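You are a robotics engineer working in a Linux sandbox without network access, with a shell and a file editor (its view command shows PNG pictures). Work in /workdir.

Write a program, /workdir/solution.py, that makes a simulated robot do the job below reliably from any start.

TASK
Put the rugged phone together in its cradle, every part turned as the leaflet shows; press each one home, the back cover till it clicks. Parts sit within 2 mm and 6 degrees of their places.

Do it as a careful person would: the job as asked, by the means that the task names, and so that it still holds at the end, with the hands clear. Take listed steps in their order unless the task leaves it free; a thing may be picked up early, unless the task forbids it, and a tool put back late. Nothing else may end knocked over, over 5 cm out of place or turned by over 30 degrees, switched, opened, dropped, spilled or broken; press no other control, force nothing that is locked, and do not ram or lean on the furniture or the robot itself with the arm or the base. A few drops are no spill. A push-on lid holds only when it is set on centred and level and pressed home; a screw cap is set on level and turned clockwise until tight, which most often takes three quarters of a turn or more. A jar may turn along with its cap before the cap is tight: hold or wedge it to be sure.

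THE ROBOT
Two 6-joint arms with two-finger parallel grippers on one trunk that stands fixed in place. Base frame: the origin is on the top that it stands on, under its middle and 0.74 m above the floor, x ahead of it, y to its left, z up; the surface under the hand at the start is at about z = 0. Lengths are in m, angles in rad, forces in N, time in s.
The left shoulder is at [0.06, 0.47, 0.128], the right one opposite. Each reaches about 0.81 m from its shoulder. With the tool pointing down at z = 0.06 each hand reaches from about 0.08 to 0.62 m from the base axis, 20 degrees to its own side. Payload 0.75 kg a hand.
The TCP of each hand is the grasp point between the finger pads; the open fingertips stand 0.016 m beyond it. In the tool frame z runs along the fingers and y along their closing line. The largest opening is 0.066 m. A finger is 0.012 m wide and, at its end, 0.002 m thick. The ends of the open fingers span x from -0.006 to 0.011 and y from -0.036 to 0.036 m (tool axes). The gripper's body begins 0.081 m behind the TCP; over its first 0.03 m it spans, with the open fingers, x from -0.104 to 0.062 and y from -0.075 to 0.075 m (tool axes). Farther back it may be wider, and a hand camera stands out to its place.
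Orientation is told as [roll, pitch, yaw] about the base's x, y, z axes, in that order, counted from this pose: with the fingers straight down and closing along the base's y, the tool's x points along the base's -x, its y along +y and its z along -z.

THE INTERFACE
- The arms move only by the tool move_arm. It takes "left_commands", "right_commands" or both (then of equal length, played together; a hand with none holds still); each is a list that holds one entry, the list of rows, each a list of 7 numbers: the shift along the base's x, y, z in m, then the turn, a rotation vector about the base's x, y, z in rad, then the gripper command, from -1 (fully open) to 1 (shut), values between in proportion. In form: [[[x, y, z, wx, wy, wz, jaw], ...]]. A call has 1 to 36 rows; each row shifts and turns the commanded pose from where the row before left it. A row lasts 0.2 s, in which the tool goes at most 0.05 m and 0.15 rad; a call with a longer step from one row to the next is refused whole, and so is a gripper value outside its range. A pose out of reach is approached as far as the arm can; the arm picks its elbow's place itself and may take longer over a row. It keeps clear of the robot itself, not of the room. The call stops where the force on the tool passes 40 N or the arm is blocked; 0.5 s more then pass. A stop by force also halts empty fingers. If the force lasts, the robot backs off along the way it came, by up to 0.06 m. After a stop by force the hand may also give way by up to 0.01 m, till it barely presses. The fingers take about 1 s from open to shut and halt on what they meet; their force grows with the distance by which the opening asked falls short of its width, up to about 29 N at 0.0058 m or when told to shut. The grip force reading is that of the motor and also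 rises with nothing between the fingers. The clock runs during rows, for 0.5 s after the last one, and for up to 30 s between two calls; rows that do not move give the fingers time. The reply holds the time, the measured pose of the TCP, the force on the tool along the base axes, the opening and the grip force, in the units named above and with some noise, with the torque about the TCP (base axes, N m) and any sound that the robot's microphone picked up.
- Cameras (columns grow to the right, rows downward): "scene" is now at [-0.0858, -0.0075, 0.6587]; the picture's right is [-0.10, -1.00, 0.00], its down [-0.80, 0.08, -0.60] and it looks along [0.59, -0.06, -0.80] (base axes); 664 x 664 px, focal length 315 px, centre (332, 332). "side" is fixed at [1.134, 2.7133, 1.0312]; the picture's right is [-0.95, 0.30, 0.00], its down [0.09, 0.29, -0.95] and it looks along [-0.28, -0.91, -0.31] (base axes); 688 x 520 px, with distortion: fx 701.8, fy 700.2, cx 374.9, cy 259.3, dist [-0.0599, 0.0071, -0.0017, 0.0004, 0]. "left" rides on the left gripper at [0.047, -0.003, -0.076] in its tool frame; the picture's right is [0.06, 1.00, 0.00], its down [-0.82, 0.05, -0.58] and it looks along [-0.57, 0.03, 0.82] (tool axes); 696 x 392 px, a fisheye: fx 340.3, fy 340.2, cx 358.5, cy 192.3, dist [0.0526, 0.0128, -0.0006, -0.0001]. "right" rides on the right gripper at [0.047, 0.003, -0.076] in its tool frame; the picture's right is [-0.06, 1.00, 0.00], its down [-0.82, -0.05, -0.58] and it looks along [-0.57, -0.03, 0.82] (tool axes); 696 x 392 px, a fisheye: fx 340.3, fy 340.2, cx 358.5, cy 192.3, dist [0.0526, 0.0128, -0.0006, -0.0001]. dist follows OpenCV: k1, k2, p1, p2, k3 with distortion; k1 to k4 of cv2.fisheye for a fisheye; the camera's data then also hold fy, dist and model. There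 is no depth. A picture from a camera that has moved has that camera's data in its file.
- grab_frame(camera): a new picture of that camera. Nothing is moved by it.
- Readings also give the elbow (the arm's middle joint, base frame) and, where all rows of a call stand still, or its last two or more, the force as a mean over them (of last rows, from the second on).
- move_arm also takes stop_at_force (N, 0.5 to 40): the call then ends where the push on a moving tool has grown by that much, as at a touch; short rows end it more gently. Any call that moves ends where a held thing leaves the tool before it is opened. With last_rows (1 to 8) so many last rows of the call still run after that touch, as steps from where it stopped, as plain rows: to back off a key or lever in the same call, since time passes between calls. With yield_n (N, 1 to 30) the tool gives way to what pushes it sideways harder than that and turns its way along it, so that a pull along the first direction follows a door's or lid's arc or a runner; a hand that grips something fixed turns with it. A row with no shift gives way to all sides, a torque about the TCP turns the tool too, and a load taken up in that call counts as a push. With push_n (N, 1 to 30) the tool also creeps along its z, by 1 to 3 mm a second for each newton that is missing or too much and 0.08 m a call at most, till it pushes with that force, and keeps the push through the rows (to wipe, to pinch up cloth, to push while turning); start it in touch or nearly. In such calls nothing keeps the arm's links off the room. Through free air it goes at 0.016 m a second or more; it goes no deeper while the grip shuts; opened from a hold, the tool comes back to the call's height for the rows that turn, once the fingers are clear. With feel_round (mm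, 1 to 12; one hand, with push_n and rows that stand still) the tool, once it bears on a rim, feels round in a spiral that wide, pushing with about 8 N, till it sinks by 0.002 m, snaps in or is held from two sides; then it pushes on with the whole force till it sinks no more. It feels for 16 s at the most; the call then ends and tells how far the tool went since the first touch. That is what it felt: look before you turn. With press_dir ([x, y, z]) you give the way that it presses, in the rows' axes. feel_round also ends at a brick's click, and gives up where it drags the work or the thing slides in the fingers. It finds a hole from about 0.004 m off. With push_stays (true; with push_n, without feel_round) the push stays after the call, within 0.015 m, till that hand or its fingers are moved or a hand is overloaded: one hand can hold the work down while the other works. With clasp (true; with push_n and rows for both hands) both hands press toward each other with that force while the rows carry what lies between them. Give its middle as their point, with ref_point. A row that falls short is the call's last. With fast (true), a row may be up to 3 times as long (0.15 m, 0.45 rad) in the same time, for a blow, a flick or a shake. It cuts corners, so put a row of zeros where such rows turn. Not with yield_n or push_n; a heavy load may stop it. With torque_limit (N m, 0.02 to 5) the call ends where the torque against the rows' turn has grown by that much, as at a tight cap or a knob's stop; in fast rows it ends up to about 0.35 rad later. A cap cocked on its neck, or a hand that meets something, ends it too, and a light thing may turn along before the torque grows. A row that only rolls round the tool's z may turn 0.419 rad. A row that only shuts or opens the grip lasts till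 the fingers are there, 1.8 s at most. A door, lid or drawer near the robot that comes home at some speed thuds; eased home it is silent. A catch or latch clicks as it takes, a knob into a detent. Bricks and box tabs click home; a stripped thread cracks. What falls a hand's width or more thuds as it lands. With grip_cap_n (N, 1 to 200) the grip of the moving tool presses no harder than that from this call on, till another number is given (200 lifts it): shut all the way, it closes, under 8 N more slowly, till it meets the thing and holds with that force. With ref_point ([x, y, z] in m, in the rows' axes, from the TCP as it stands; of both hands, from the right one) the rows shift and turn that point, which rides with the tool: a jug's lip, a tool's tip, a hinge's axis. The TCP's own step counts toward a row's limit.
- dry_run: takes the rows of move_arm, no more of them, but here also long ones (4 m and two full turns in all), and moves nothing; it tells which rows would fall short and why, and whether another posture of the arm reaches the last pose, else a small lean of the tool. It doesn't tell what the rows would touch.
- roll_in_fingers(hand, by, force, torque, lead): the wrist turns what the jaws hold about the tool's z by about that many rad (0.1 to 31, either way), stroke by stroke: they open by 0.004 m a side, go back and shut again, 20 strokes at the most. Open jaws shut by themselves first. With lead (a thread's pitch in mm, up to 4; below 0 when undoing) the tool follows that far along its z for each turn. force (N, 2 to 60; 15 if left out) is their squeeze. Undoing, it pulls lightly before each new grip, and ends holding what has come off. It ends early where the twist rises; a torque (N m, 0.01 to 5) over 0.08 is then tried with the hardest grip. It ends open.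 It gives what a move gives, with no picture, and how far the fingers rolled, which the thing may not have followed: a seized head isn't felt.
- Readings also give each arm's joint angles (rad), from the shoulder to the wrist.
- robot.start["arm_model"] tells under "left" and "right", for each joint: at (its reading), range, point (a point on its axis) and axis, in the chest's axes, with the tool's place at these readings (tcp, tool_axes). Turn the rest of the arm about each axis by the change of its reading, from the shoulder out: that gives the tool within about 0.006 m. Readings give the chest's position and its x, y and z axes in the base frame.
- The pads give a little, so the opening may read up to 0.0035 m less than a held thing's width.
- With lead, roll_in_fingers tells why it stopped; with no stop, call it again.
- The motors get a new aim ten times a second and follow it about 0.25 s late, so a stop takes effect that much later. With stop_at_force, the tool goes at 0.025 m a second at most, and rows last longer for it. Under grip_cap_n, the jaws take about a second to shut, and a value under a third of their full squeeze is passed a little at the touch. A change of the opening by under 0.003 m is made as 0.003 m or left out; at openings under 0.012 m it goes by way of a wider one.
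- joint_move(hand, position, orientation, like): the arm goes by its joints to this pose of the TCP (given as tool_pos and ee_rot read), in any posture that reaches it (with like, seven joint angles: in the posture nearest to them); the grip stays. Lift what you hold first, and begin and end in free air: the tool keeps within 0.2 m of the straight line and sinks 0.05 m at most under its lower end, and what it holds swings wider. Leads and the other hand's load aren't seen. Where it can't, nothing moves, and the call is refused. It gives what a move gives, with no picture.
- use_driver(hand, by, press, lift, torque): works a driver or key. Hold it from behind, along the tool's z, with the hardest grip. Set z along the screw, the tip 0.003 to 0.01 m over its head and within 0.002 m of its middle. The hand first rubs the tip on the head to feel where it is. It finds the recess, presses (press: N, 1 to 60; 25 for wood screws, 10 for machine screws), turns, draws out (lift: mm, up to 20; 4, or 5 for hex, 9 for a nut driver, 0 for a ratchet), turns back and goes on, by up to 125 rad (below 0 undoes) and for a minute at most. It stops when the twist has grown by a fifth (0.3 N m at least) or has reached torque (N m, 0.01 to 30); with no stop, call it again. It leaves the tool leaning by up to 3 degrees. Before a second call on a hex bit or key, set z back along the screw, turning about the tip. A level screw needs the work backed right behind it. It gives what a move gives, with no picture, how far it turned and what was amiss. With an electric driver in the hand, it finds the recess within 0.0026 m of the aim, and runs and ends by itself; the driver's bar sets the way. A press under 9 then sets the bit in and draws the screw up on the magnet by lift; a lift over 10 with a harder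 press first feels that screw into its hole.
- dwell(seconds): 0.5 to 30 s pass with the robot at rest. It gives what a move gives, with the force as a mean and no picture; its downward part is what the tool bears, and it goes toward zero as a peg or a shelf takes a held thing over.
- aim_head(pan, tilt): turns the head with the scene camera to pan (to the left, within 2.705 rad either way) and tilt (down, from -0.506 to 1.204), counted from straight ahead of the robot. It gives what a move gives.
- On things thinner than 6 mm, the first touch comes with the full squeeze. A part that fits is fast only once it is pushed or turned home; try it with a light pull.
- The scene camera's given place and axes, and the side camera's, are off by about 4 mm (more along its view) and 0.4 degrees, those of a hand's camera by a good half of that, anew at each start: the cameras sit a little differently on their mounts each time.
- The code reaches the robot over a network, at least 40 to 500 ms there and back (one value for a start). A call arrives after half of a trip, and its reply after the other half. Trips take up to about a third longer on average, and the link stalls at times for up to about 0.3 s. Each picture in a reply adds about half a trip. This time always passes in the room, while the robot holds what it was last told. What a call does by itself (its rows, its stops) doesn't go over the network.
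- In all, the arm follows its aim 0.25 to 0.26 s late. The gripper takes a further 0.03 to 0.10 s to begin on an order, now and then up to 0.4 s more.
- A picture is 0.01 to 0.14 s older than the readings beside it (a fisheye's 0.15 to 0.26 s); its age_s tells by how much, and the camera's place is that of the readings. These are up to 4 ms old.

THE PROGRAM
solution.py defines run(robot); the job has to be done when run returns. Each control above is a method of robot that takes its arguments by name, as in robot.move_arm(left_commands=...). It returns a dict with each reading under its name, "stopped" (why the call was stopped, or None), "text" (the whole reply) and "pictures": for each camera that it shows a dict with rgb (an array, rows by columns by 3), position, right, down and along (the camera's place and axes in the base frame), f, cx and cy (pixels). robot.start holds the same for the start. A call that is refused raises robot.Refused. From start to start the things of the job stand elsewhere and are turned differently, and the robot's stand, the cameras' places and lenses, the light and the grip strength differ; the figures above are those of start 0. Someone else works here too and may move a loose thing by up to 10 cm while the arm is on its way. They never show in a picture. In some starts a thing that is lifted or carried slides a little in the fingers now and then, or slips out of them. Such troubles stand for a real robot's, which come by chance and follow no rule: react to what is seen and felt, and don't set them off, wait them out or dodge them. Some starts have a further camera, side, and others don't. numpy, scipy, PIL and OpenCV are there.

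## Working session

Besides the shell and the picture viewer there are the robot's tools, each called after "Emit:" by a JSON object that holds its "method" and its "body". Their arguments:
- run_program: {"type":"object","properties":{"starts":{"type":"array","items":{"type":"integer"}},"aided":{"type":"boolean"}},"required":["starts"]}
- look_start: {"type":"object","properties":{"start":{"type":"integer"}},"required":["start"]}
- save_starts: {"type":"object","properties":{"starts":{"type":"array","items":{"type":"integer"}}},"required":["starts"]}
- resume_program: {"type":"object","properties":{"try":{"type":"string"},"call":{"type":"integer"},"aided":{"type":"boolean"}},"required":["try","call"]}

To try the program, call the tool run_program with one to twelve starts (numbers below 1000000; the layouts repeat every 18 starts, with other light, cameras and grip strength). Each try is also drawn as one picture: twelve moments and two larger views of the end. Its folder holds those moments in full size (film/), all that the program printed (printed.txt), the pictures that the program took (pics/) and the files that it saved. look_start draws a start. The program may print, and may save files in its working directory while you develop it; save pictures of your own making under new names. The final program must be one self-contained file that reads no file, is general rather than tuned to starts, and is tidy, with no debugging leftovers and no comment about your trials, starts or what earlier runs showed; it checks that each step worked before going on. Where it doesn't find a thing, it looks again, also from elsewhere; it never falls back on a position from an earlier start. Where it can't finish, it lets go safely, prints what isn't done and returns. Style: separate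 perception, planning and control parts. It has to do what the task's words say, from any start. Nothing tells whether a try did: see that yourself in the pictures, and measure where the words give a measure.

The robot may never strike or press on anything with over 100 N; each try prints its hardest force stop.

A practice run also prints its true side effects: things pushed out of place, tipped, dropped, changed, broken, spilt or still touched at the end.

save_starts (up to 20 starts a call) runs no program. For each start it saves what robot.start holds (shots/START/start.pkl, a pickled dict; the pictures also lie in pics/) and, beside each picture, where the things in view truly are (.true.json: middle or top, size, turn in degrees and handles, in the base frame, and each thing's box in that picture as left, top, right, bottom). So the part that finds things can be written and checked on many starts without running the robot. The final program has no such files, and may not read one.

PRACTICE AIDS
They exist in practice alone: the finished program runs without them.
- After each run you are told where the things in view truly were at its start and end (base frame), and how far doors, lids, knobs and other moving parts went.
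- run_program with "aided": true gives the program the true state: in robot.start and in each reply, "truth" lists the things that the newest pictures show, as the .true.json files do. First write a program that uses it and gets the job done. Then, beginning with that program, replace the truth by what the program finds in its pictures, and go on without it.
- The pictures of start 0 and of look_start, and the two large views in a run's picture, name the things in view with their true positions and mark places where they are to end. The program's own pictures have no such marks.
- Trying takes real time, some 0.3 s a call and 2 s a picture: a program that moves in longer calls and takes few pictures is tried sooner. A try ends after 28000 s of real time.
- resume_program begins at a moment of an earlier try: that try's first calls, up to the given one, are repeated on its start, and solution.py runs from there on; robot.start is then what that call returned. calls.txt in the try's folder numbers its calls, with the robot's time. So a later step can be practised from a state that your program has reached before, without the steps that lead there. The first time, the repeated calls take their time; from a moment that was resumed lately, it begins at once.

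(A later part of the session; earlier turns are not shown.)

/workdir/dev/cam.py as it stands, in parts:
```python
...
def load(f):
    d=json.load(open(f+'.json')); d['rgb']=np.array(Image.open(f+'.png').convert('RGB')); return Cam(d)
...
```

```bash
cd /workdir/dev; python - <<'E'
import pickle,numpy as np
np.set_printoptions(suppress=True,linewidth=220,precision=1,formatter={'float':lambda v:'%4.1f'%v})
L=[(t,r) for t,r in pickle.load(open('../runs/005_start0/log.pkl','rb')) if t[0]=='rows' and t[1]=='left']
P=np.array([r['left_tool_pos'] for t,r in L])*1000; P-=P[1]
for a,b in((2,54),(54,106),(106,158)):
    print('cmd',np.cumsum([np.sum(t[2],0)[:3].sum()*1000 for t,r in L[a:b]]))
    for k in range(3): print('xyz'[k],'  ',P[a:b,k])
E
```

```text
cmd [ 1.0  2.0  3.0  4.0  5.0  6.0  7.0  8.0  9.0 10.0 11.0 12.0 11.0 10.0  9.0  8.0  7.0  6.0  5.0  4.0  3.0  2.0  1.0  0.0 -1.0 -2.0 -3.0 -4.0 -5.0 -6.0 -7.0 -8.0 -7.0 -6.0 -5.0 -4.0 -3.0 -2.0 -1.0  0.0  1.0  2.0  3.0
  4.0  5.0  6.0  5.0  4.0  3.0  2.0  1.0  0.0]
x    [-0.6 -0.7 -1.2 -1.2 -1.2 -1.4 -1.5 -1.5 -1.8 -1.4 -1.5 -1.5 -1.3 -0.9 -0.9 -0.8 -0.4 -0.1  0.2 -0.2 -0.3  0.0  0.4  0.4  0.3  0.4  0.2  0.4  0.3  0.3  0.2  0.0  0.0 -0.2 -0.6 -0.9 -1.0 -1.3 -1.3 -1.5 -2.0 -1.5 -1.4
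 -1.6 -1.6 -1.9 -1.8 -1.5 -1.4 -1.1 -0.6 -0.7]
y    [ 0.9  1.1  1.9  2.0  1.9  2.4  2.5  2.5  2.5  2.0  2.2  2.0  2.0  1.5  1.2  1.1  0.3 -0.2 -0.9 -0.3 -0.2 -0.6 -0.6 -0.7 -0.9 -1.1 -0.8 -1.2 -1.0 -1.1 -1.0 -0.6 -0.5 -0.2  0.5  1.0  1.1  1.9  1.8  2.2  2.6  2.2  2.0
  2.2  2.2  2.7  2.5  2.2  1.9  1.3  0.5  0.5]
z    [-0.4 -0.4 -0.4 -0.3 -0.2  0.7  1.0  1.2  1.9  3.4  3.6  3.8  4.1  4.3  4.5  4.6  4.4  4.4  4.3  2.7  2.5  2.4  1.8  1.6  1.1  0.1 -1.1 -2.2 -3.2 -4.3 -4.5 -5.8 -6.1 -6.2 -6.4 -6.2 -6.2 -5.9 -5.8 -5.6 -5.3 -4.3 -3.4
 -3.2 -2.9 -2.6 -2.3 -2.1 -2.2 -2.1 -2.2 -2.2]
cmd [ 1.0  2.0  3.0  4.0  5.0  6.0  7.0  8.0  9.0 10.0 11.0 12.0 11.0 10.0  9.0  8.0  7.0  6.0  5.0  4.0  3.0  2.0  1.0  0.0 -1.0 -2.0 -3.0 -4.0 -5.0 -6.0 -7.0 -8.0 -7.0 -6.0 -5.0 -4.0 -3.0 -2.0 -1.0  0.0  1.0  2.0  3.0
  4.0  5.0  6.0  5.0  4.0  3.0  2.0  1.0  0.0]
x    [-0.7 -0.6 -0.6  1.1  1.3  2.2  3.2  4.6  5.6  6.8  6.9  8.2  8.3  8.4  8.6  8.5  8.5  7.9  7.0  6.5  4.6  4.0  2.8  1.7  0.7 -0.6 -2.1 -2.2 -3.3 -4.5 -5.8 -5.9 -6.4 -6.5 -6.7 -6.6 -6.5 -5.3 -4.8 -4.1 -3.4 -2.5 -0.4
 -0.3  1.6  3.0  3.3  3.4  3.4  3.5  2.9  2.8]
y    [ 0.5  0.5  0.6  1.3  1.3  1.7  0.8  0.7  0.9  0.8  0.8  0.3  0.2  0.2  0.0  0.0  0.0  0.4  0.1  0.5  1.2  0.9  0.8  0.7  0.8  0.9  1.1  1.2  1.0  0.9  0.6  0.6  1.1  1.3  1.5  1.5  1.6  2.0  2.0  2.3  1.8  1.7  2.2
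  2.1  2.6  1.7  1.8  1.8  1.7  1.5  0.8  0.9]
z    [-2.3 -2.3 -2.2 -2.2 -2.2 -1.9 -1.6 -1.5 -1.2 -1.7 -1.6 -1.2 -1.1 -1.2 -1.2 -1.5 -1.6 -2.2 -2.1 -2.8 -5.4 -5.3 -6.2 -7.0 -7.6 -8.4 -9.4 -9.3 -8.6 -8.7 -8.0 -7.9 -9.1 -9.0 -8.8 -8.6 -8.4 -8.0 -7.6 -7.3 -6.0 -5.4 -4.2
 -4.1 -3.5 -1.7 -1.7 -1.7 -1.7 -1.8 -1.9 -2.0]
cmd [ 1.0  2.0  3.0  4.0  5.0  6.0  7.0  8.0  9.0 10.0 11.0 12.0 11.0 10.0  9.0  8.0  7.0  6.0  5.0  4.0  3.0  2.0  1.0  0.0 -1.0 -2.0 -3.0 -4.0 -5.0 -6.0 -7.0 -8.0 -7.0 -6.0 -5.0 -4.0 -3.0 -2.0 -1.0  0.0  1.0  2.0  3.0
  4.0  5.0  6.0  5.0  4.0  3.0  2.0  1.0  0.0]
x    [ 2.0  1.9  1.1  0.8  0.3 -1.0 -1.0 -1.5 -2.0 -1.6 -2.1 -2.4 -2.4 -2.4 -2.6 -2.5 -1.7 -0.9 -0.5 -0.2  0.4  0.6  0.0  0.9  0.4  0.2  0.4 -0.8 -0.6 -0.1 -0.7 -0.4 -0.3 -0.3  0.3  0.5 -0.3 -1.2 -1.5 -1.9 -1.9 -2.4 -2.9
 -2.9 -2.9 -2.3 -2.3 -2.5 -2.5 -2.0 -1.9 -0.9]
y    [ 1.6  1.9  2.9  3.3  4.5  6.7  6.8  7.7  8.4  8.8  9.7 11.3 11.4 11.5 11.8 11.8 10.5  9.1  8.4  7.5  6.3  4.9  4.6  2.9  2.5  1.9  0.8 -0.6 -1.1 -2.3 -3.9 -4.4 -4.5 -4.6 -5.4 -5.0 -3.6 -2.7 -1.8 -1.1 -1.0  0.5  1.6
  2.8  3.0  5.1  5.2  5.4  5.5  4.9  4.5  3.1]
z    [-3.3 -4.0 -5.7 -6.1 -7.4 -9.8 -9.5 -8.6 -8.5 -8.5 -8.0 -8.7 -8.6 -8.4 -8.2 -8.1 -6.2 -4.4 -3.7 -2.3 -2.0 -1.4 -1.3 -0.5 -0.9 -0.6 -1.7 -1.6 -1.4 -1.2 -1.9 -1.5 -1.4 -1.3 -1.6 -2.4 -4.1 -5.3 -6.5 -7.6 -7.5 -9.0 -9.2
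 -9.3 -9.3 -8.8 -8.7 -8.6 -8.3 -7.7 -6.5 -4.5]
```

```bash
cd /workdir && ls -la . src dev runs | head -120 && cat src/a_geometry.py src/b_model.py
```

```text
.:
total 40
drwxr-xr-x  8 agent agent 4096 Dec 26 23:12 .
drwxr-xr-x 22 root  root  4096 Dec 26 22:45 ..
drwxr-xr-x  2 agent agent 4096 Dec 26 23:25 dev
drwxr-xr-x  2 agent agent 4096 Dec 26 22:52 pics
drwxr-xr-x  9 agent agent 4096 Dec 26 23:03 runs
drwxr-xr-x 20 agent agent 4096 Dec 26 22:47 shots
-rw-r--r--  1 agent agent 4036 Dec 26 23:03 solution.py
drwxr-xr-x  2 agent agent 4096 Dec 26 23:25 src
drwxr-xr-x  3 agent agent 4096 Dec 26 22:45 start0

dev:
total 221248
drwxr-xr-x 2 agent agent      4096 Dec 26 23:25 .
drwxr-xr-x 8 agent agent      4096 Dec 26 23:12 ..
-rw-r--r-- 1 agent agent       870 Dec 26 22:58 an3.py
-rw-r--r-- 1 agent agent     34140 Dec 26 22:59 an3.txt
-rw-r--r-- 1 agent agent       758 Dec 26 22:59 an3b.py
-rw-r--r-- 1 agent agent      1504 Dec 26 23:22 an4.py
-rw-r--r-- 1 agent agent   9827079 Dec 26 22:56 ba.pkl
-rw-r--r-- 1 agent agent      5916 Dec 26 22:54 ba.py
-rw-r--r-- 1 agent agent      3802 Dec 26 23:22 ba2.py
-rw-r--r-- 1 agent agent  49416459 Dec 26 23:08 cal1.pkl
-rw-r--r-- 1 agent agent      2380 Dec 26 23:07 cal1.py
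-rw-r--r-- 1 agent agent  49176009 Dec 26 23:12 cal2.pkl
-rw-r--r-- 1 agent agent      4480 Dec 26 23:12 cal2.py
-rw-r--r-- 1 agent agent       908 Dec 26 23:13 cal3.py
-rw-r--r-- 1 agent agent      1917 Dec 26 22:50 cam.py
-rw-r--r-- 1 agent agent      1238 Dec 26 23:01 ctl.py
-rw-r--r-- 1 agent agent      1039 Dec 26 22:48 e1.py
-rw-r--r-- 1 agent agent      2171 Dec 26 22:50 e2.py
-rw-r--r-- 1 agent agent       751 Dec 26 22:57 e3.py
-rw-r--r-- 1 agent agent      1467 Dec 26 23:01 e4.py
-rw-r--r-- 1 agent agent      1206 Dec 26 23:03 e5.py
-rw-r--r-- 1 agent agent      3961 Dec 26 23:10 fing.pkl
-rw-r--r-- 1 agent agent      1478 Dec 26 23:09 fing.py
-rw-r--r-- 1 agent agent      3145 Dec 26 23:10 fing2.py
-rw-r--r-- 1 agent agent      1273 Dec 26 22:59 kin.py
-rw-r--r-- 1 agent agent       681 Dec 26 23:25 lib.py
-rw-r--r-- 1 agent agent       796 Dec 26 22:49 mont.py
-rw-r--r-- 1 agent agent      1713 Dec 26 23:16 parts0.py
-rw-r--r-- 1 agent agent       965 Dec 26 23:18 pm.py
-rw-r--r-- 1 agent agent      4793 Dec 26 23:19 pm2.py
-rw-r--r-- 1 agent agent      1662 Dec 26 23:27 t1.py
-rw-r--r-- 1 agent agent 117964180 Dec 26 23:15 views0.pkl
-rw-r--r-- 1 agent agent      1128 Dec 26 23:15 views0.py
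-rw-r--r-- 1 agent agent      1557 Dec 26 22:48 xlib.py

runs:
total 36
drwxr-xr-x 9 agent agent 4096 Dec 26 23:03 .
drwxr-xr-x 8 agent agent 4096 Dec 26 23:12 ..
drwxr-xr-x 3 agent agent 4096 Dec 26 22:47 002_start1
drwxr-xr-x 4 agent agent 4096 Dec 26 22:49 003_start0
drwxr-xr-x 4 agent agent 4096 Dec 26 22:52 004_start0
drwxr-xr-x 4 agent agent 4096 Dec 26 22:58 005_start0
drwxr-xr-x 4 agent agent 4096 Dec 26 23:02 006_start0
drwxr-xr-x 4 agent agent 4096 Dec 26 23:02 006_start6
drwxr-xr-x 4 agent agent 4096 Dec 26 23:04 007_start0

src:
total 36
drwxr-xr-x 2 agent agent 4096 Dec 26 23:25 .
drwxr-xr-x 8 agent agent 4096 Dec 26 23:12 ..
-rw-r--r-- 1 agent agent 3979 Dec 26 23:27 a_geometry.py
-rw-r--r-- 1 agent agent 3937 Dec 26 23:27 b_model.py
-rw-r--r-- 1 agent agent 8572 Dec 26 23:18 c_vision.py
-rw-r--r-- 1 agent agent 6943 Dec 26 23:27 d_find.py
"""Puts the rugged phone together in its cradle.

All lengths are in millimetres. The world frame is that of the cradle: x runs along the phone from
its camera end to its speaker end, y across it, away from the robot, and z up from the table.
"""
from dataclasses import dataclass, field
from functools import lru_cache

import cv2
import numpy as np
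from scipy.ndimage import gaussian_filter1d, map_coordinates
from scipy.spatial.transform import Rotation

# ======================================================================================
# Geometry
# ======================================================================================


def rotation(vector):
    return cv2.Rodrigues(np.asarray(vector, float))[0]


def rotation_vector(matrix):
    return Rotation.from_matrix(matrix).as_rotvec()


def make_pose(position=(0, 0, 0), axes=np.eye(3)):
    pose = np.eye(4)
    pose[:3, :3], pose[:3, 3] = axes, position
    return pose


def level_pose(x, y, z, yaw=0.0):
    return make_pose((x, y, z), rotation((0, 0, yaw)))


def inverse(pose):
    return make_pose(-pose[:3, :3].T @ pose[:3, 3], pose[:3, :3].T)


def apply(pose, points):
    return np.asarray(points, float) @ pose[:3, :3].T + pose[:3, 3]


def nudged(pose, step):
    """The pose shifted by step[:3] and turned about its own origin by step[3:], in outer axes."""
    return make_pose(pose[:3, 3] + step[:3], rotation(step[3:]) @ pose[:3, :3])


def shifted(pose, x=0.0, y=0.0, z=0.0):
    return make_pose(pose[:3, 3] + (x, y, z), pose[:3, :3])


def step_between(start, end):
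    """The step with which nudged(start, step) is end."""
    return np.r_[end[:3, 3] - start[:3, 3], rotation_vector(end[:3, :3] @ start[:3, :3].T)]


def yaw_of(pose):
    return np.arctan2(pose[1, 0], pose[0, 0])


def wrapped(angle, period=2 * np.pi):
    return (angle + period / 2) % period - period / 2


def unit(vectors):
    return vectors / (np.linalg.norm(vectors, axis=-1, keepdims=True) + 1e-12)


def orthonormal(columns):
    left, _, right = np.linalg.svd(np.array(columns, float).T)
    return left @ right


def spread(shift, degrees):
    """Covariance of a pose that is uncertain by so many millimetres and degrees."""
    sigma = np.r_[np.broadcast_to(shift, 3), np.radians(np.broadcast_to(degrees, 3))]
    return np.diag(sigma ** 2)


class Chain:
    """An arm's nominal kinematics in the robot's base frame."""
    JOINTS = [0, 1, 3, 4, 5, 6]

    def __init__(self, model, chest):
        self.rest = np.array(model["at"])[self.JOINTS]
        self.limits = np.array(model["range"])[self.JOINTS]
        self.points = 1000 * (np.array(model["point"])[self.JOINTS] + chest)
        self.axes = unit(np.array(model["axis"])[self.JOINTS])
        self.tool = make_pose(1000 * (np.array(model["tcp"]) + chest), orthonormal(model["tool_axes"]))

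    def forward(self, joints):
        """The tool's pose, and each joint's axis and a point on it."""
        pose, axes, points = np.eye(4), [], []
        for axis, point, angle in zip(self.axes, self.points, joints - self.rest):
            axes.append(pose[:3, :3] @ axis)
            points.append(apply(pose, point))
            turn = rotation(axis * angle)
            pose = pose @ make_pose(point - turn @ point, turn)
        return pose @ self.tool, np.array(axes), np.array(points)

    def solve(self, pose, joints):
        """The joint angles near the given ones that bring the tool nearest to the pose."""
        weight = np.array([1, 1, 1, 300, 300, 300])
        for _ in range(40):
            tool, axes, points = self.forward(joints)
            miss = step_between(tool, pose) * weight
            if np.abs(miss).max() < 1e-3:
                break
            slopes = np.c_[np.cross(axes, tool[:3, 3] - points), axes].T * weight[:, None]
            change = np.linalg.solve(slopes.T @ slopes + np.eye(6), slopes.T @ miss)
            joints = joints + change / max(1.0, np.abs(change).max() / 0.4)
        return joints


# ======================================================================================
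# The phone, as the leaflet shows it
# ======================================================================================

MAT_TOP, RISER_TOP, FLOOR, BOARD_TOP, LEDGE = 10.0, 17.0, 14.0, 17.7, 15.0
MAT = (85, 135, 175)
BLACK, GREY, SILVER, WHITE = (50, 53, 55), (110, 116, 120), (150, 157, 160), (215, 225, 225)
GOLD, GREEN, LENS, ORANGE = (165, 140, 65), (48, 102, 76), (45, 53, 90), (215, 118, 55)


@dataclass(frozen=True)
class Shape:
    """A rectangle or disc on a part, seen from above; raised ones have sides that show."""
    x: float
    y: float
    length: float
    width: float
    top: float
    colour: tuple
    round: bool = False
    raised: bool = False


@dataclass(frozen=True)
class Part:
    """The first shape is the body. The fingers close along grip_axis, with their tips at grip_height."""
    name: str
    shapes: tuple
    seat: tuple
    symmetry: int
    grip_axis: int = 0
    grip_height: float = 4.7

    @property
    def body(self):
        return self.shapes[0]

    @property
    def size(self):
        return np.array([self.body.length, self.body.width, max(shape.top for shape in self.shapes)])


def box(length, width, top, colour, x=0.0, y=0.0):
    return Shape(x, y, length, width, top, colour, raised=True)


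def patch(length, width, top, colour, x=0.0, y=0.0):
    return Shape(x, y, length, width, top, colour)


def disc(diameter, top, colour, x=0.0, y=0.0, raised=False):
    return Shape(x, y, diameter, diameter, top, colour, True, raised)


MAIN_BOARD = Part("main board", (
    box(29, 56, 3.7, GREEN), patch(3.4, 18.2, 4.0, GOLD, 12.7),
    patch(23, 20, 5.0, GREEN, -1.5, 17), patch(22, 16, 5.2, GREEN, -1.5, -2), patch(19, 15, 5.2, GREEN, -1.5, -19),
    disc(3.4, 3.9, GOLD, 11.6, 25.7), disc(3.4, 3.9, GOLD, 11.6, -25.7)), (-45, 0, FLOOR), 1, 0, 1.6)
COVER = Part("back cover", (
    box(171.5, 81.5, 10, ORANGE), disc(34, 19, BLACK, raised=True), patch(21, 40, 11, BLACK, -71.6, 16.1)),
    (0, 0, LEDGE), 1, 0, 12.0)
PARTS = (
    MAIN_BOARD,
    Part("storage module", (box(16, 12, 4.6, (48, 97, 186)), patch(9.6, 7.2, 4.8, BLACK)),
         (-46.5, -19, BOARD_TOP), 2, 0, 2.0),
    Part("card reader", (box(19, 13, 4.7, (200, 178, 88)),), (-46.5, -2, BOARD_TOP), 2, 0, 2.0),
    Part("shield can", (box(20, 17, 5.0, WHITE),), (-46.5, 17, BOARD_TOP), 2, 0, 2.0),
    Part("wide camera", (box(13.9, 13.9, 8, (130, 80, 52)), disc(10.4, 9.2, BLACK, raised=True), disc(6.4, 9.6, LENS)),
         (-72, 6, FLOOR), 4),
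    Part("main camera", (box(17, 17, 8, SILVER), disc(13.5, 9.2, BLACK, raised=True), disc(8.3, 9.7, LENS)),
         (-72, 25, FLOOR), 4),
    Part("earpiece", (box(12, 15, 7.4, (185, 62, 62)), patch(7.8, 10.7, 7.7, (180, 135, 138))), (-72, -26, FLOOR), 2),
    Part("front camera", (box(11, 11, 7.7, WHITE), patch(6, 6, 7.9, GOLD)), (-72, -10, FLOOR), 4),
    Part("earphone socket", (box(14, 12, 7.4, (220, 200, 85)), *(patch(1.5, 12, 7.6, (190, 192, 170), x) for x in (-4, 0, 4))),
         (73.5, -24, FLOOR), 2),
    Part("charging board", (box(13.6, 42, 4.0, GREEN), box(8.6, 8.6, 6.8, SILVER, 2.5, 0.3)),
         (73.5, 10, FLOOR), 1, 1, 1.8),
    Part("coin motor", (disc(13, 7.9, SILVER, raised=True), disc(8.6, 7.9, (120, 88, 172))), (54.5, -17, FLOOR), 0, 1),
    Part("loudspeaker", (box(17.9, 29.9, 8.2, BLACK), patch(11.6, 19.6, 8.6, GREY)), (54.5, 16, FLOOR), 2, 1),
    Part("battery", (box(67, 55, 8.2, BLACK), patch(10.4, 18, 8.6, GOLD, -29.1)), (8, 0, FLOOR), 1, 1, 3.5),
    COVER,
)
BARS = (box(86.8, 7.72, 17, WHITE, 0, 46.76), box(86.8, 7.72, 17, WHITE, 0, -46.76),
        box(7.73, 50.06, 17, WHITE, 91.78), box(7.73, 50.06, 17, WHITE, -91.78))
PADS = tuple(patch(6, 2.5, 14.1, GOLD, *part.seat[:2]) for part in PARTS[4:12]) + (patch(4, 18, 14.1, GOLD, -22),)
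CRADLE = Part("cradle", (box(172.3, 82.2, LEDGE, GREY), *BARS), (0, 0, 0), 2)
```

```bash
cd /workdir && cat src/c_vision.py src/d_find.py && cat dev/lib.py dev/pm.py
```

```text
# ======================================================================================
# Perception: cameras and edges
# ======================================================================================


class View:
    """A picture with its lens, placed in the world."""

    def __init__(self, picture, pose):
        self.picture, self.pose = picture, pose
        self.image = np.asarray(picture["rgb"], np.float32)
        self.focal = np.array([picture["f"], picture.get("fy", picture["f"])])
        self.centre = np.array([picture["cx"], picture["cy"]])
        self.fisheye = picture.get("model") == "fisheye"
        self.distortion = np.array(picture.get("dist", np.zeros(5)), float)
        self.clear = np.zeros(self.image.shape[:2], np.uint8)
        self.clear[4:-4, 4:-4] = 1

    @property
    def position(self):
        return self.pose[:3, 3]

    def at(self, pose):
        view = View.__new__(View)
        view.__dict__.update(self.__dict__, pose=pose)
        return view

    def project(self, points):
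        local = (np.asarray(points, float) - self.position) @ self.pose[:3, :3]
        k = self.distortion
        if self.fisheye:
            radius = np.hypot(local[..., 0], local[..., 1]) + 1e-9
            angle = np.arctan2(radius, local[..., 2])
            s = np.minimum(angle, 1.6) ** 2
            scale = angle * (1 + s * (k[0] + s * (k[1] + s * (k[2] + s * k[3])))) / radius
        else:
            depth = np.maximum(local[..., 2], 1.0)
            s = np.minimum((local[..., 0] ** 2 + local[..., 1] ** 2) / depth ** 2, 2.0)
            scale = (1 + s * (k[0] + s * (k[1] + s * k[4]))) / depth
        return local[..., :2] * scale[..., None] * self.focal + self.centre

    def sample(self, pixels, image=None):
        pixels = np.asarray(pixels, np.float32)
        grid = pixels.reshape(len(pixels), -1, 2)
        values = cv2.remap(self.image if image is None else image, grid, None, cv2.INTER_LINEAR)
        return values.reshape(pixels.shape[:-1] + values.shape[2:])

    def shows(self, pixels):
        return self.sample(pixels, self.clear) > 0

    def hide(self, outline):
        """Marks what lies behind a closed outline in space as unseen."""
        corners = np.asarray(outline, float)
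        points = np.linspace(corners, np.roll(corners, -1, 0), 12, axis=1).reshape(-1, 3)
        pixels = [self.project(points).round().astype(np.int32)]
        cv2.fillPoly(self.clear, pixels, 0)
        cv2.polylines(self.clear, pixels, True, 0, 7)

    def flatten(self, plane, size, scale):
        """The picture laid onto a plane around its origin, and which pixels of that are seen."""
        x, y = (np.arange(-int(s * scale / 2), int(s * scale / 2) + 1) / scale for s in size)
        grid = np.stack(np.broadcast_arrays(x[None], y[:, None], 0.0), -1)
        pixels = self.project(apply(plane, grid))
        return self.sample(pixels), self.shows(pixels)


@dataclass
class Edges:
    """Points on edges. contrast is the colour's change outwards, or zero where any will do."""
    points: np.ndarray
    tangents: np.ndarray
    outwards: np.ndarray
    contrast: np.ndarray
    weights: np.ndarray

    @staticmethod
    def along(start, end, outwards, contrast=(0, 0, 0), weight=1.0, pitch=1.2, margin=0.8):
        start, end = np.array(start, float), np.array(end, float)
        length, tangent = np.linalg.norm(end - start), unit(end - start)
        count = max(1, int((length - 2 * margin) / pitch))
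        reach = margin + (np.arange(count) + 0.5) / count * (length - 2 * margin)
        return Edges(start + reach[:, None] * tangent, *(np.tile(np.array(v, float), (count, 1))
                     for v in (tangent, outwards, contrast)), np.full(count, weight))

    @staticmethod
    def join(pieces):
        return Edges(*(np.concatenate(column) for column in zip(*(vars(p).values() for p in pieces))))

    def __getitem__(self, chosen):
        return Edges(*(column[chosen] for column in vars(self).values()))

    def placed(self, pose):
        turn = pose[:3, :3].T
        return Edges(apply(pose, self.points), self.tangents @ turn, self.outwards @ turn,
                     self.contrast, self.weights)


def behind(view, points, solids):
    """Which points are hidden by a solid, given as the pose of its foot and its size."""
    hidden = np.zeros(len(points), bool)
    for pose, size in solids:
        local = inverse(pose)
        eye, half = apply(local, view.position), np.array(size[:2]) / 2 + 1.0
        way = apply(local, points) - eye + 1e-9
        near, far = (np.r_[-half, 0.0] - eye) / way, (np.r_[half, size[2] + 0.5] - eye) / way
        enters, leaves = np.minimum(near, far).max(1), np.maximum(near, far).min(1)
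        hidden |= (enters < leaves) & (enters < 1)
    return hidden


def trace(view, edges, reach):
    """Seeks each edge within so many pixels: where it lies, its normal, and whether it is there."""
    pixels = view.project(edges.points)
    tangents = unit(view.project(edges.points + 0.1 * edges.tangents) - pixels)
    normals = tangents[:, ::-1] * (1, -1)
    normals *= np.sign(((view.project(edges.points + 0.1 * edges.outwards) - pixels) * normals).sum(1))[:, None]
    across = np.arange(-reach - 2.5, reach + 2.51, 0.25)
    strip = (pixels[:, None, None] + normals[:, None, None] * across[:, None, None]
             + tangents[:, None, None] * np.array([-1.5, -0.5, 0.5, 1.5])[:, None])
    slope = 4 * gaussian_filter1d(view.sample(strip).mean(2), 2.5, axis=1, order=1)
    directed = np.einsum("nsc,nc->ns", slope, unit(edges.contrast))
    strength = np.where(edges.contrast.any(1)[:, None], directed, np.linalg.norm(slope, axis=2))
    peaks = (strength > np.roll(strength, 1, 1)) & (strength >= np.roll(strength, -1, 1)) & (abs(across) <= reach)
    rating = np.where(peaks, strength, 0) * np.exp(-(across / reach) ** 2)
    rows, best = np.arange(len(pixels)), np.clip(rating.argmax(1), 1, len(across) - 2)
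    before, top, after = (strength[rows, best + k] for k in (-1, 0, 1))
    offsets = across[best] + 0.125 * (before - after) / np.minimum(before - 2 * top + after, -1e-6)
    found = (rating[rows, best] > 0) & (top > 5.0)
    return pixels + normals * np.clip(offsets, -reach, reach)[:, None], normals, found


@dataclass
class Fit:
    """A fitted pose, what the pictures alone tell about it, and how much of the model they show."""
    pose: np.ndarray
    covariance: np.ndarray
    information: np.ndarray
    pull: np.ndarray
    seen: float
    agreement: float


def fit_edges(scene, pose, covariance, reaches, moves_camera=False):
    """Moves a pose until edges lie on those in the pictures; scene(pose) lists views with their edges."""
    prior, stiffness = pose, np.linalg.inv(covariance)
    sign = -1.0 if moves_camera else 1.0
    for reach in reaches:
        matches, expected, start = [], 0.0, pose
        for view, edges in scene(pose):
            edges = edges[view.shows(view.project(edges.points))] if len(edges.points) else edges
            if len(edges.points):
                targets, normals, found = trace(view, edges, reach)
                matches.append((view, edges[found], targets[found], normals[found]))
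                expected += edges.weights.sum()
        for _ in range(4):
            information, pull, agreeing = np.zeros((6, 6)), np.zeros(6), 0.0
            change = pose @ inverse(start)
            for view, edges, targets, normals in matches:
                view = view.at(change @ view.pose) if moves_camera else view
                points = edges.points if moves_camera else apply(change, edges.points)
                pixels = view.project(points[:, None] + np.r_[np.zeros((1, 3)), 0.01 * np.eye(3)])
                misses = np.einsum("nkp,np->nk", targets[:, None] - pixels, normals)
                miss, slopes = misses[:, 0], (misses[:, :1] - misses[:, 1:]) / 0.01
                slopes = sign * np.c_[slopes, np.cross(points - pose[:3, 3], slopes)]
                weights = edges.weights / (1 + (4 * miss / reach) ** 2) / (0.45 * reach) ** 2
                information += slopes.T @ (slopes * weights[:, None])
                pull += slopes.T @ (weights * miss)
                agreeing += edges.weights[abs(miss) < 0.9].sum()
            step = np.linalg.solve(information + stiffness, pull + stiffness @ step_between(pose, prior))
            pose, pull = nudged(pose, step), pull - information @ step
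    return Fit(pose, np.linalg.inv(information + stiffness), information, pull, expected,
               agreeing / max(expected, 1e-6))


# ======================================================================================
# Perception: parts, cradle and fingers
# ======================================================================================

DOWN = np.array([0.0, 0.0, -1.0])
SIDES = ((1, 0, 0), (-1, 0, 0), (0, 1, 0), (0, -1, 0))


def side_of(shape, outwards, z):
    """The ends of one side of a rectangle at a height."""
    half = np.array([shape.length, shape.width, 0]) / 2
    middle, way = np.array([shape.x, shape.y, z]) + half * outwards, half * (1 - np.abs(outwards))
    return middle - way, middle + way


def facing(eye, point, outwards):
    """How far an upright face is turned to the eye: the tangent of the slant at which it shows."""
    return (eye - point) @ outwards / (eye[2] - point[2])


def part_edges(part, eye):
    """A part's edges in its own frame as they show from the eye, trusted by how sharp they are."""
    pieces = []
    pitch = max(1.2, part.body.length / 60)
    for shape in part.shapes:
        if shape.round:
            angles = np.linspace(0, 2 * np.pi, int(np.pi * shape.length / pitch), endpoint=False)
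            outwards = np.c_[np.cos(angles), np.sin(angles), 0 * angles]
            points = outwards * shape.length / 2 + (shape.x, shape.y, shape.top)
            crease = shape.raised & (((eye - points) * outwards).sum(1) > 0)
            pieces.append(Edges(points, np.cross(outwards, DOWN), outwards, 0 * points, np.where(crease, 0.3, 1.0)))
            continue
        margin = 9.0 if shape.length > 100 else 0.8
        for outwards in SIDES:
            start, end = side_of(shape, outwards, shape.top)
            if np.linalg.norm(end - start) < 3:
                continue
            slant = facing(eye, start, outwards) if shape.raised else -1.0
            pieces.append(Edges.along(start, end, outwards, weight=0.15 if slant > 0 else 1.0, pitch=pitch, margin=margin))
            if shape is part.body and slant > 0.25:
                pieces.append(Edges.along(*side_of(shape, outwards, 0.2), outwards, weight=0.4, pitch=pitch, margin=margin))
    return Edges.join(pieces)


def bar_edges(eye):
    """The tops of the cradle's four white bars."""
    pieces = []
    for bar in BARS:
        for outwards in SIDES:
            start, end = side_of(bar, outwards, bar.top)
            crease = facing(eye, start, outwards) > 0
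            if crease or np.dot(outwards, (bar.x, bar.y, 0)) >= 0:
                pieces.append(Edges.along(start, end, outwards, (-1, 0, 0), 0.4 if crease else 1.0, 2.5, 1.2))
    return Edges.join(pieces)


def frame_edges(eye):
    """The phone frame's outline beside the bars, and its gold pads."""
    pieces = []
    for outwards in SIDES:
        axis = 1 if outwards[0] else 0
        start, _ = side_of(CRADLE.body, outwards, LEDGE)
        if facing(eye, start, outwards) > 0:
            start = start + (0, 0, -3.8) - 0.1 * np.array(outwards)
        for span in ((27, 34), (-27, -34)) if axis else ((50, 77), (-50, -77)):
            ends = np.array([start, start])
            ends[:, axis] = span
            pieces.append(Edges.along(*ends, outwards, (0, 0, 1), 0.3, 2.5, 0))
    for pad in PADS:
        pieces += [Edges.along(*side_of(pad, outwards, pad.top), outwards, (-1, 0, 1), 0.7, 1.4, 0.5) for outwards in SIDES]
    return Edges.join(pieces)


def mat_colour(image):
    pixels = image[::3, ::3].reshape(-1, 3)
    red, green, blue = pixels.T
    bluish = (blue > 1.35 * red + 4) & (green > 1.15 * red) & (blue > green) & (blue < 1.7 * green)
    return np.median(pixels[bluish], axis=0) if bluish.sum() > 200 else np.array(MAT)


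def features(image, mat):
    """At half the resolution: how each pixel's colour differs from the mat's, and how its edge runs."""
    logs = np.log(cv2.GaussianBlur(image, (0, 0), 1.0) + 12) - np.log(np.float32(mat) + 12)
    red, green, blue = cv2.split(logs)
    hue = cv2.merge([red - blue, 2.0 * (green - 0.4 * red - 0.6 * blue)])
    strength = np.linalg.norm(hue, axis=2, keepdims=True)
    tint = np.dstack([hue / np.sqrt(strength + 0.05), 0.3 * green])
    dx, dy = (cv2.Sobel(logs, cv2.CV_32F, 1 - k, k, scale=0.125) for k in (0, 1))
    run = np.dstack([(dx * dx - dy * dy).sum(2), 2 * (dx * dy).sum(2)])
    run /= (dx * dx + dy * dy).sum(2, keepdims=True) + EDGE0 ** 2
    return cv2.pyrDown(tint), cv2.pyrDown(run)


@lru_cache(maxsize=None)
def template(part, yaw, scale):
    """The features of a part seen from above with a rim of mat, and the mask of the two."""
    extent = np.max([(abs(s.x) + s.length / 2, abs(s.y) + s.width / 2) for s in part.shapes], axis=0) + 2.5 / scale
    half = int(np.linalg.norm(extent) * scale) + 1
    steps = np.arange(-4 * half, 4 * half + 1) / (4 * scale)
    x = steps[None] * np.cos(yaw) + steps[:, None] * np.sin(yaw)
    y = steps[:, None] * np.cos(yaw) - steps[None] * np.sin(yaw)
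    image = np.full(x.shape + (3,), MAT, np.float32)
    for shape in part.shapes:
        u, v = abs(x - shape.x) / shape.length, abs(y - shape.y) / shape.width
        image[(np.hypot(u, v) if shape.round else np.maximum(u, v)) < 0.5] = shape.colour
    mask = np.float32((abs(x) < extent[0]) & (abs(y) < extent[1]))[::4, ::4]
    return [layer * mask[..., None] for layer in features(cv2.pyrDown(image), MAT)], mask


def search(view, part, centre, size, foot=RISER_TOP, yaws=None):
    """Where in a level window the picture is most like the part: the likeness, up to 1, and the pose."""
    span = np.linalg.norm(part.size[:2])
    scale = float(np.clip(60 / span, 0.45, 1.5))
    if yaws is None:
        count = int(np.ceil(max(56, span * 0.8) / part.symmetry)) if part.symmetry else 1
        yaws = np.arange(count) * 2 * np.pi / max(1, part.symmetry) / count
    window = np.array(size) + 1.2 * span + 12 / scale
    image, seen = view.flatten(level_pose(*centre[:2], foot + part.body.top), window, 2 * scale)
    seen = np.float32(cv2.pyrDown(np.float32(seen)) > 0.95)
    layers = [layer * seen[..., None] for layer in features(image, mat_colour(view.image))]
    energies, best = [(layer ** 2).sum(2) for layer in layers], (0.0, None)
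    for yaw in yaws:
        drawn, mask = template(part, float(yaw), scale)
        likeness = 0;parts=[]
        for layer, energy, model in zip(layers, energies, drawn):
            own = (model ** 2).sum(2)
            shown = cv2.matchTemplate(seen, own, cv2.TM_CCORR)
            parts.append( cv2.matchTemplate(layer, model, cv2.TM_CCORR) / (
                cv2.matchTemplate(energy, mask, cv2.TM_CCORR) + 0.75 * shown + 0.25 * own.sum()))
        likeness=parts[0]+parts[1]
        _, top, _, pixel = cv2.minMaxLoc(likeness)
        if top > best[0]:
            offset = (np.array(pixel) + len(mask) // 2 - (np.array(image.shape[1::-1]) - 1) / 4) / scale
            best = (top, level_pose(*(np.array(centre[:2]) + offset), foot, yaw)); search.last=[2*p[pixel[::-1]] for p in parts]
    return best


EDGE0=0.07
import glob,pickle,json,sys,time
for f in sorted(glob.glob('/workdir/src/[a-y]_*.py')): exec(compile(open(f).read(),f,'exec'))
from PIL import Image,ImageDraw
np.set_printoptions(suppress=True,linewidth=200,precision=2)
NAMES={'phone main board':'main board','rugged battery':'battery'}
def truth_of(things):
    T={NAMES.get(t['name'],t['name']):t for t in things}; o=T['phone frame']['centre']
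    return {n:level_pose(-(t['centre'][1]-o[1])*1000,(t['centre'][0]-o[0])*1000,t['foot_top_z'][0]*1000,np.radians(t['yaw']+90)) for n,t in T.items()}
def truth(k): return truth_of(json.load(open('/workdir/shots/%d/pics/000_scene.true.json'%k))['things'])
BY={p.name:p for p in PARTS}
import sys; sys.path.insert(0,'/workdir/src')
exec(open('/workdir/src/a_geometry.py').read()); exec(open('/workdir/src/c_vision.py').read())
import pickle,json
from PIL import Image,ImageDraw
np.set_printoptions(suppress=True,linewidth=200,precision=2)
VV=pickle.load(open('/workdir/dev/views0.pkl','rb'))
def finger_outline(w,s):
    pts=np.array([(-5,0,0),(5,0,0),(5,1.7,0),(14,21.5,-45),(14.5,150,-46),(-200,150,-60),(-200,8,-80),(-30,7,-70)],float)
    return (pts+(0,w/2,0))*(1,s,1)
def mk(v):
    V=View(v['pic'],v['pose']); tip=v['pose']@inverse(v['mount'])@make_pose((4,0,16))
    for s in(-1,1): V.hide(apply(tip,finger_outline(v['width'],s)))
    return V
if __name__=='__main__':
    from mont import mont
    ims=[]
    for i in [56,58,59,61,78,80,82,83]:
        V=mk(VV[i]); ims.append((V.image*np.where(V.clear[...,None]>0,1,np.array([1,.5,.5]))+(V.clear[...,None]==0)*np.array([40,0,0])).clip(0,255).astype(np.uint8))
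    mont(ims,'/tmp/a.png',2,1)
```

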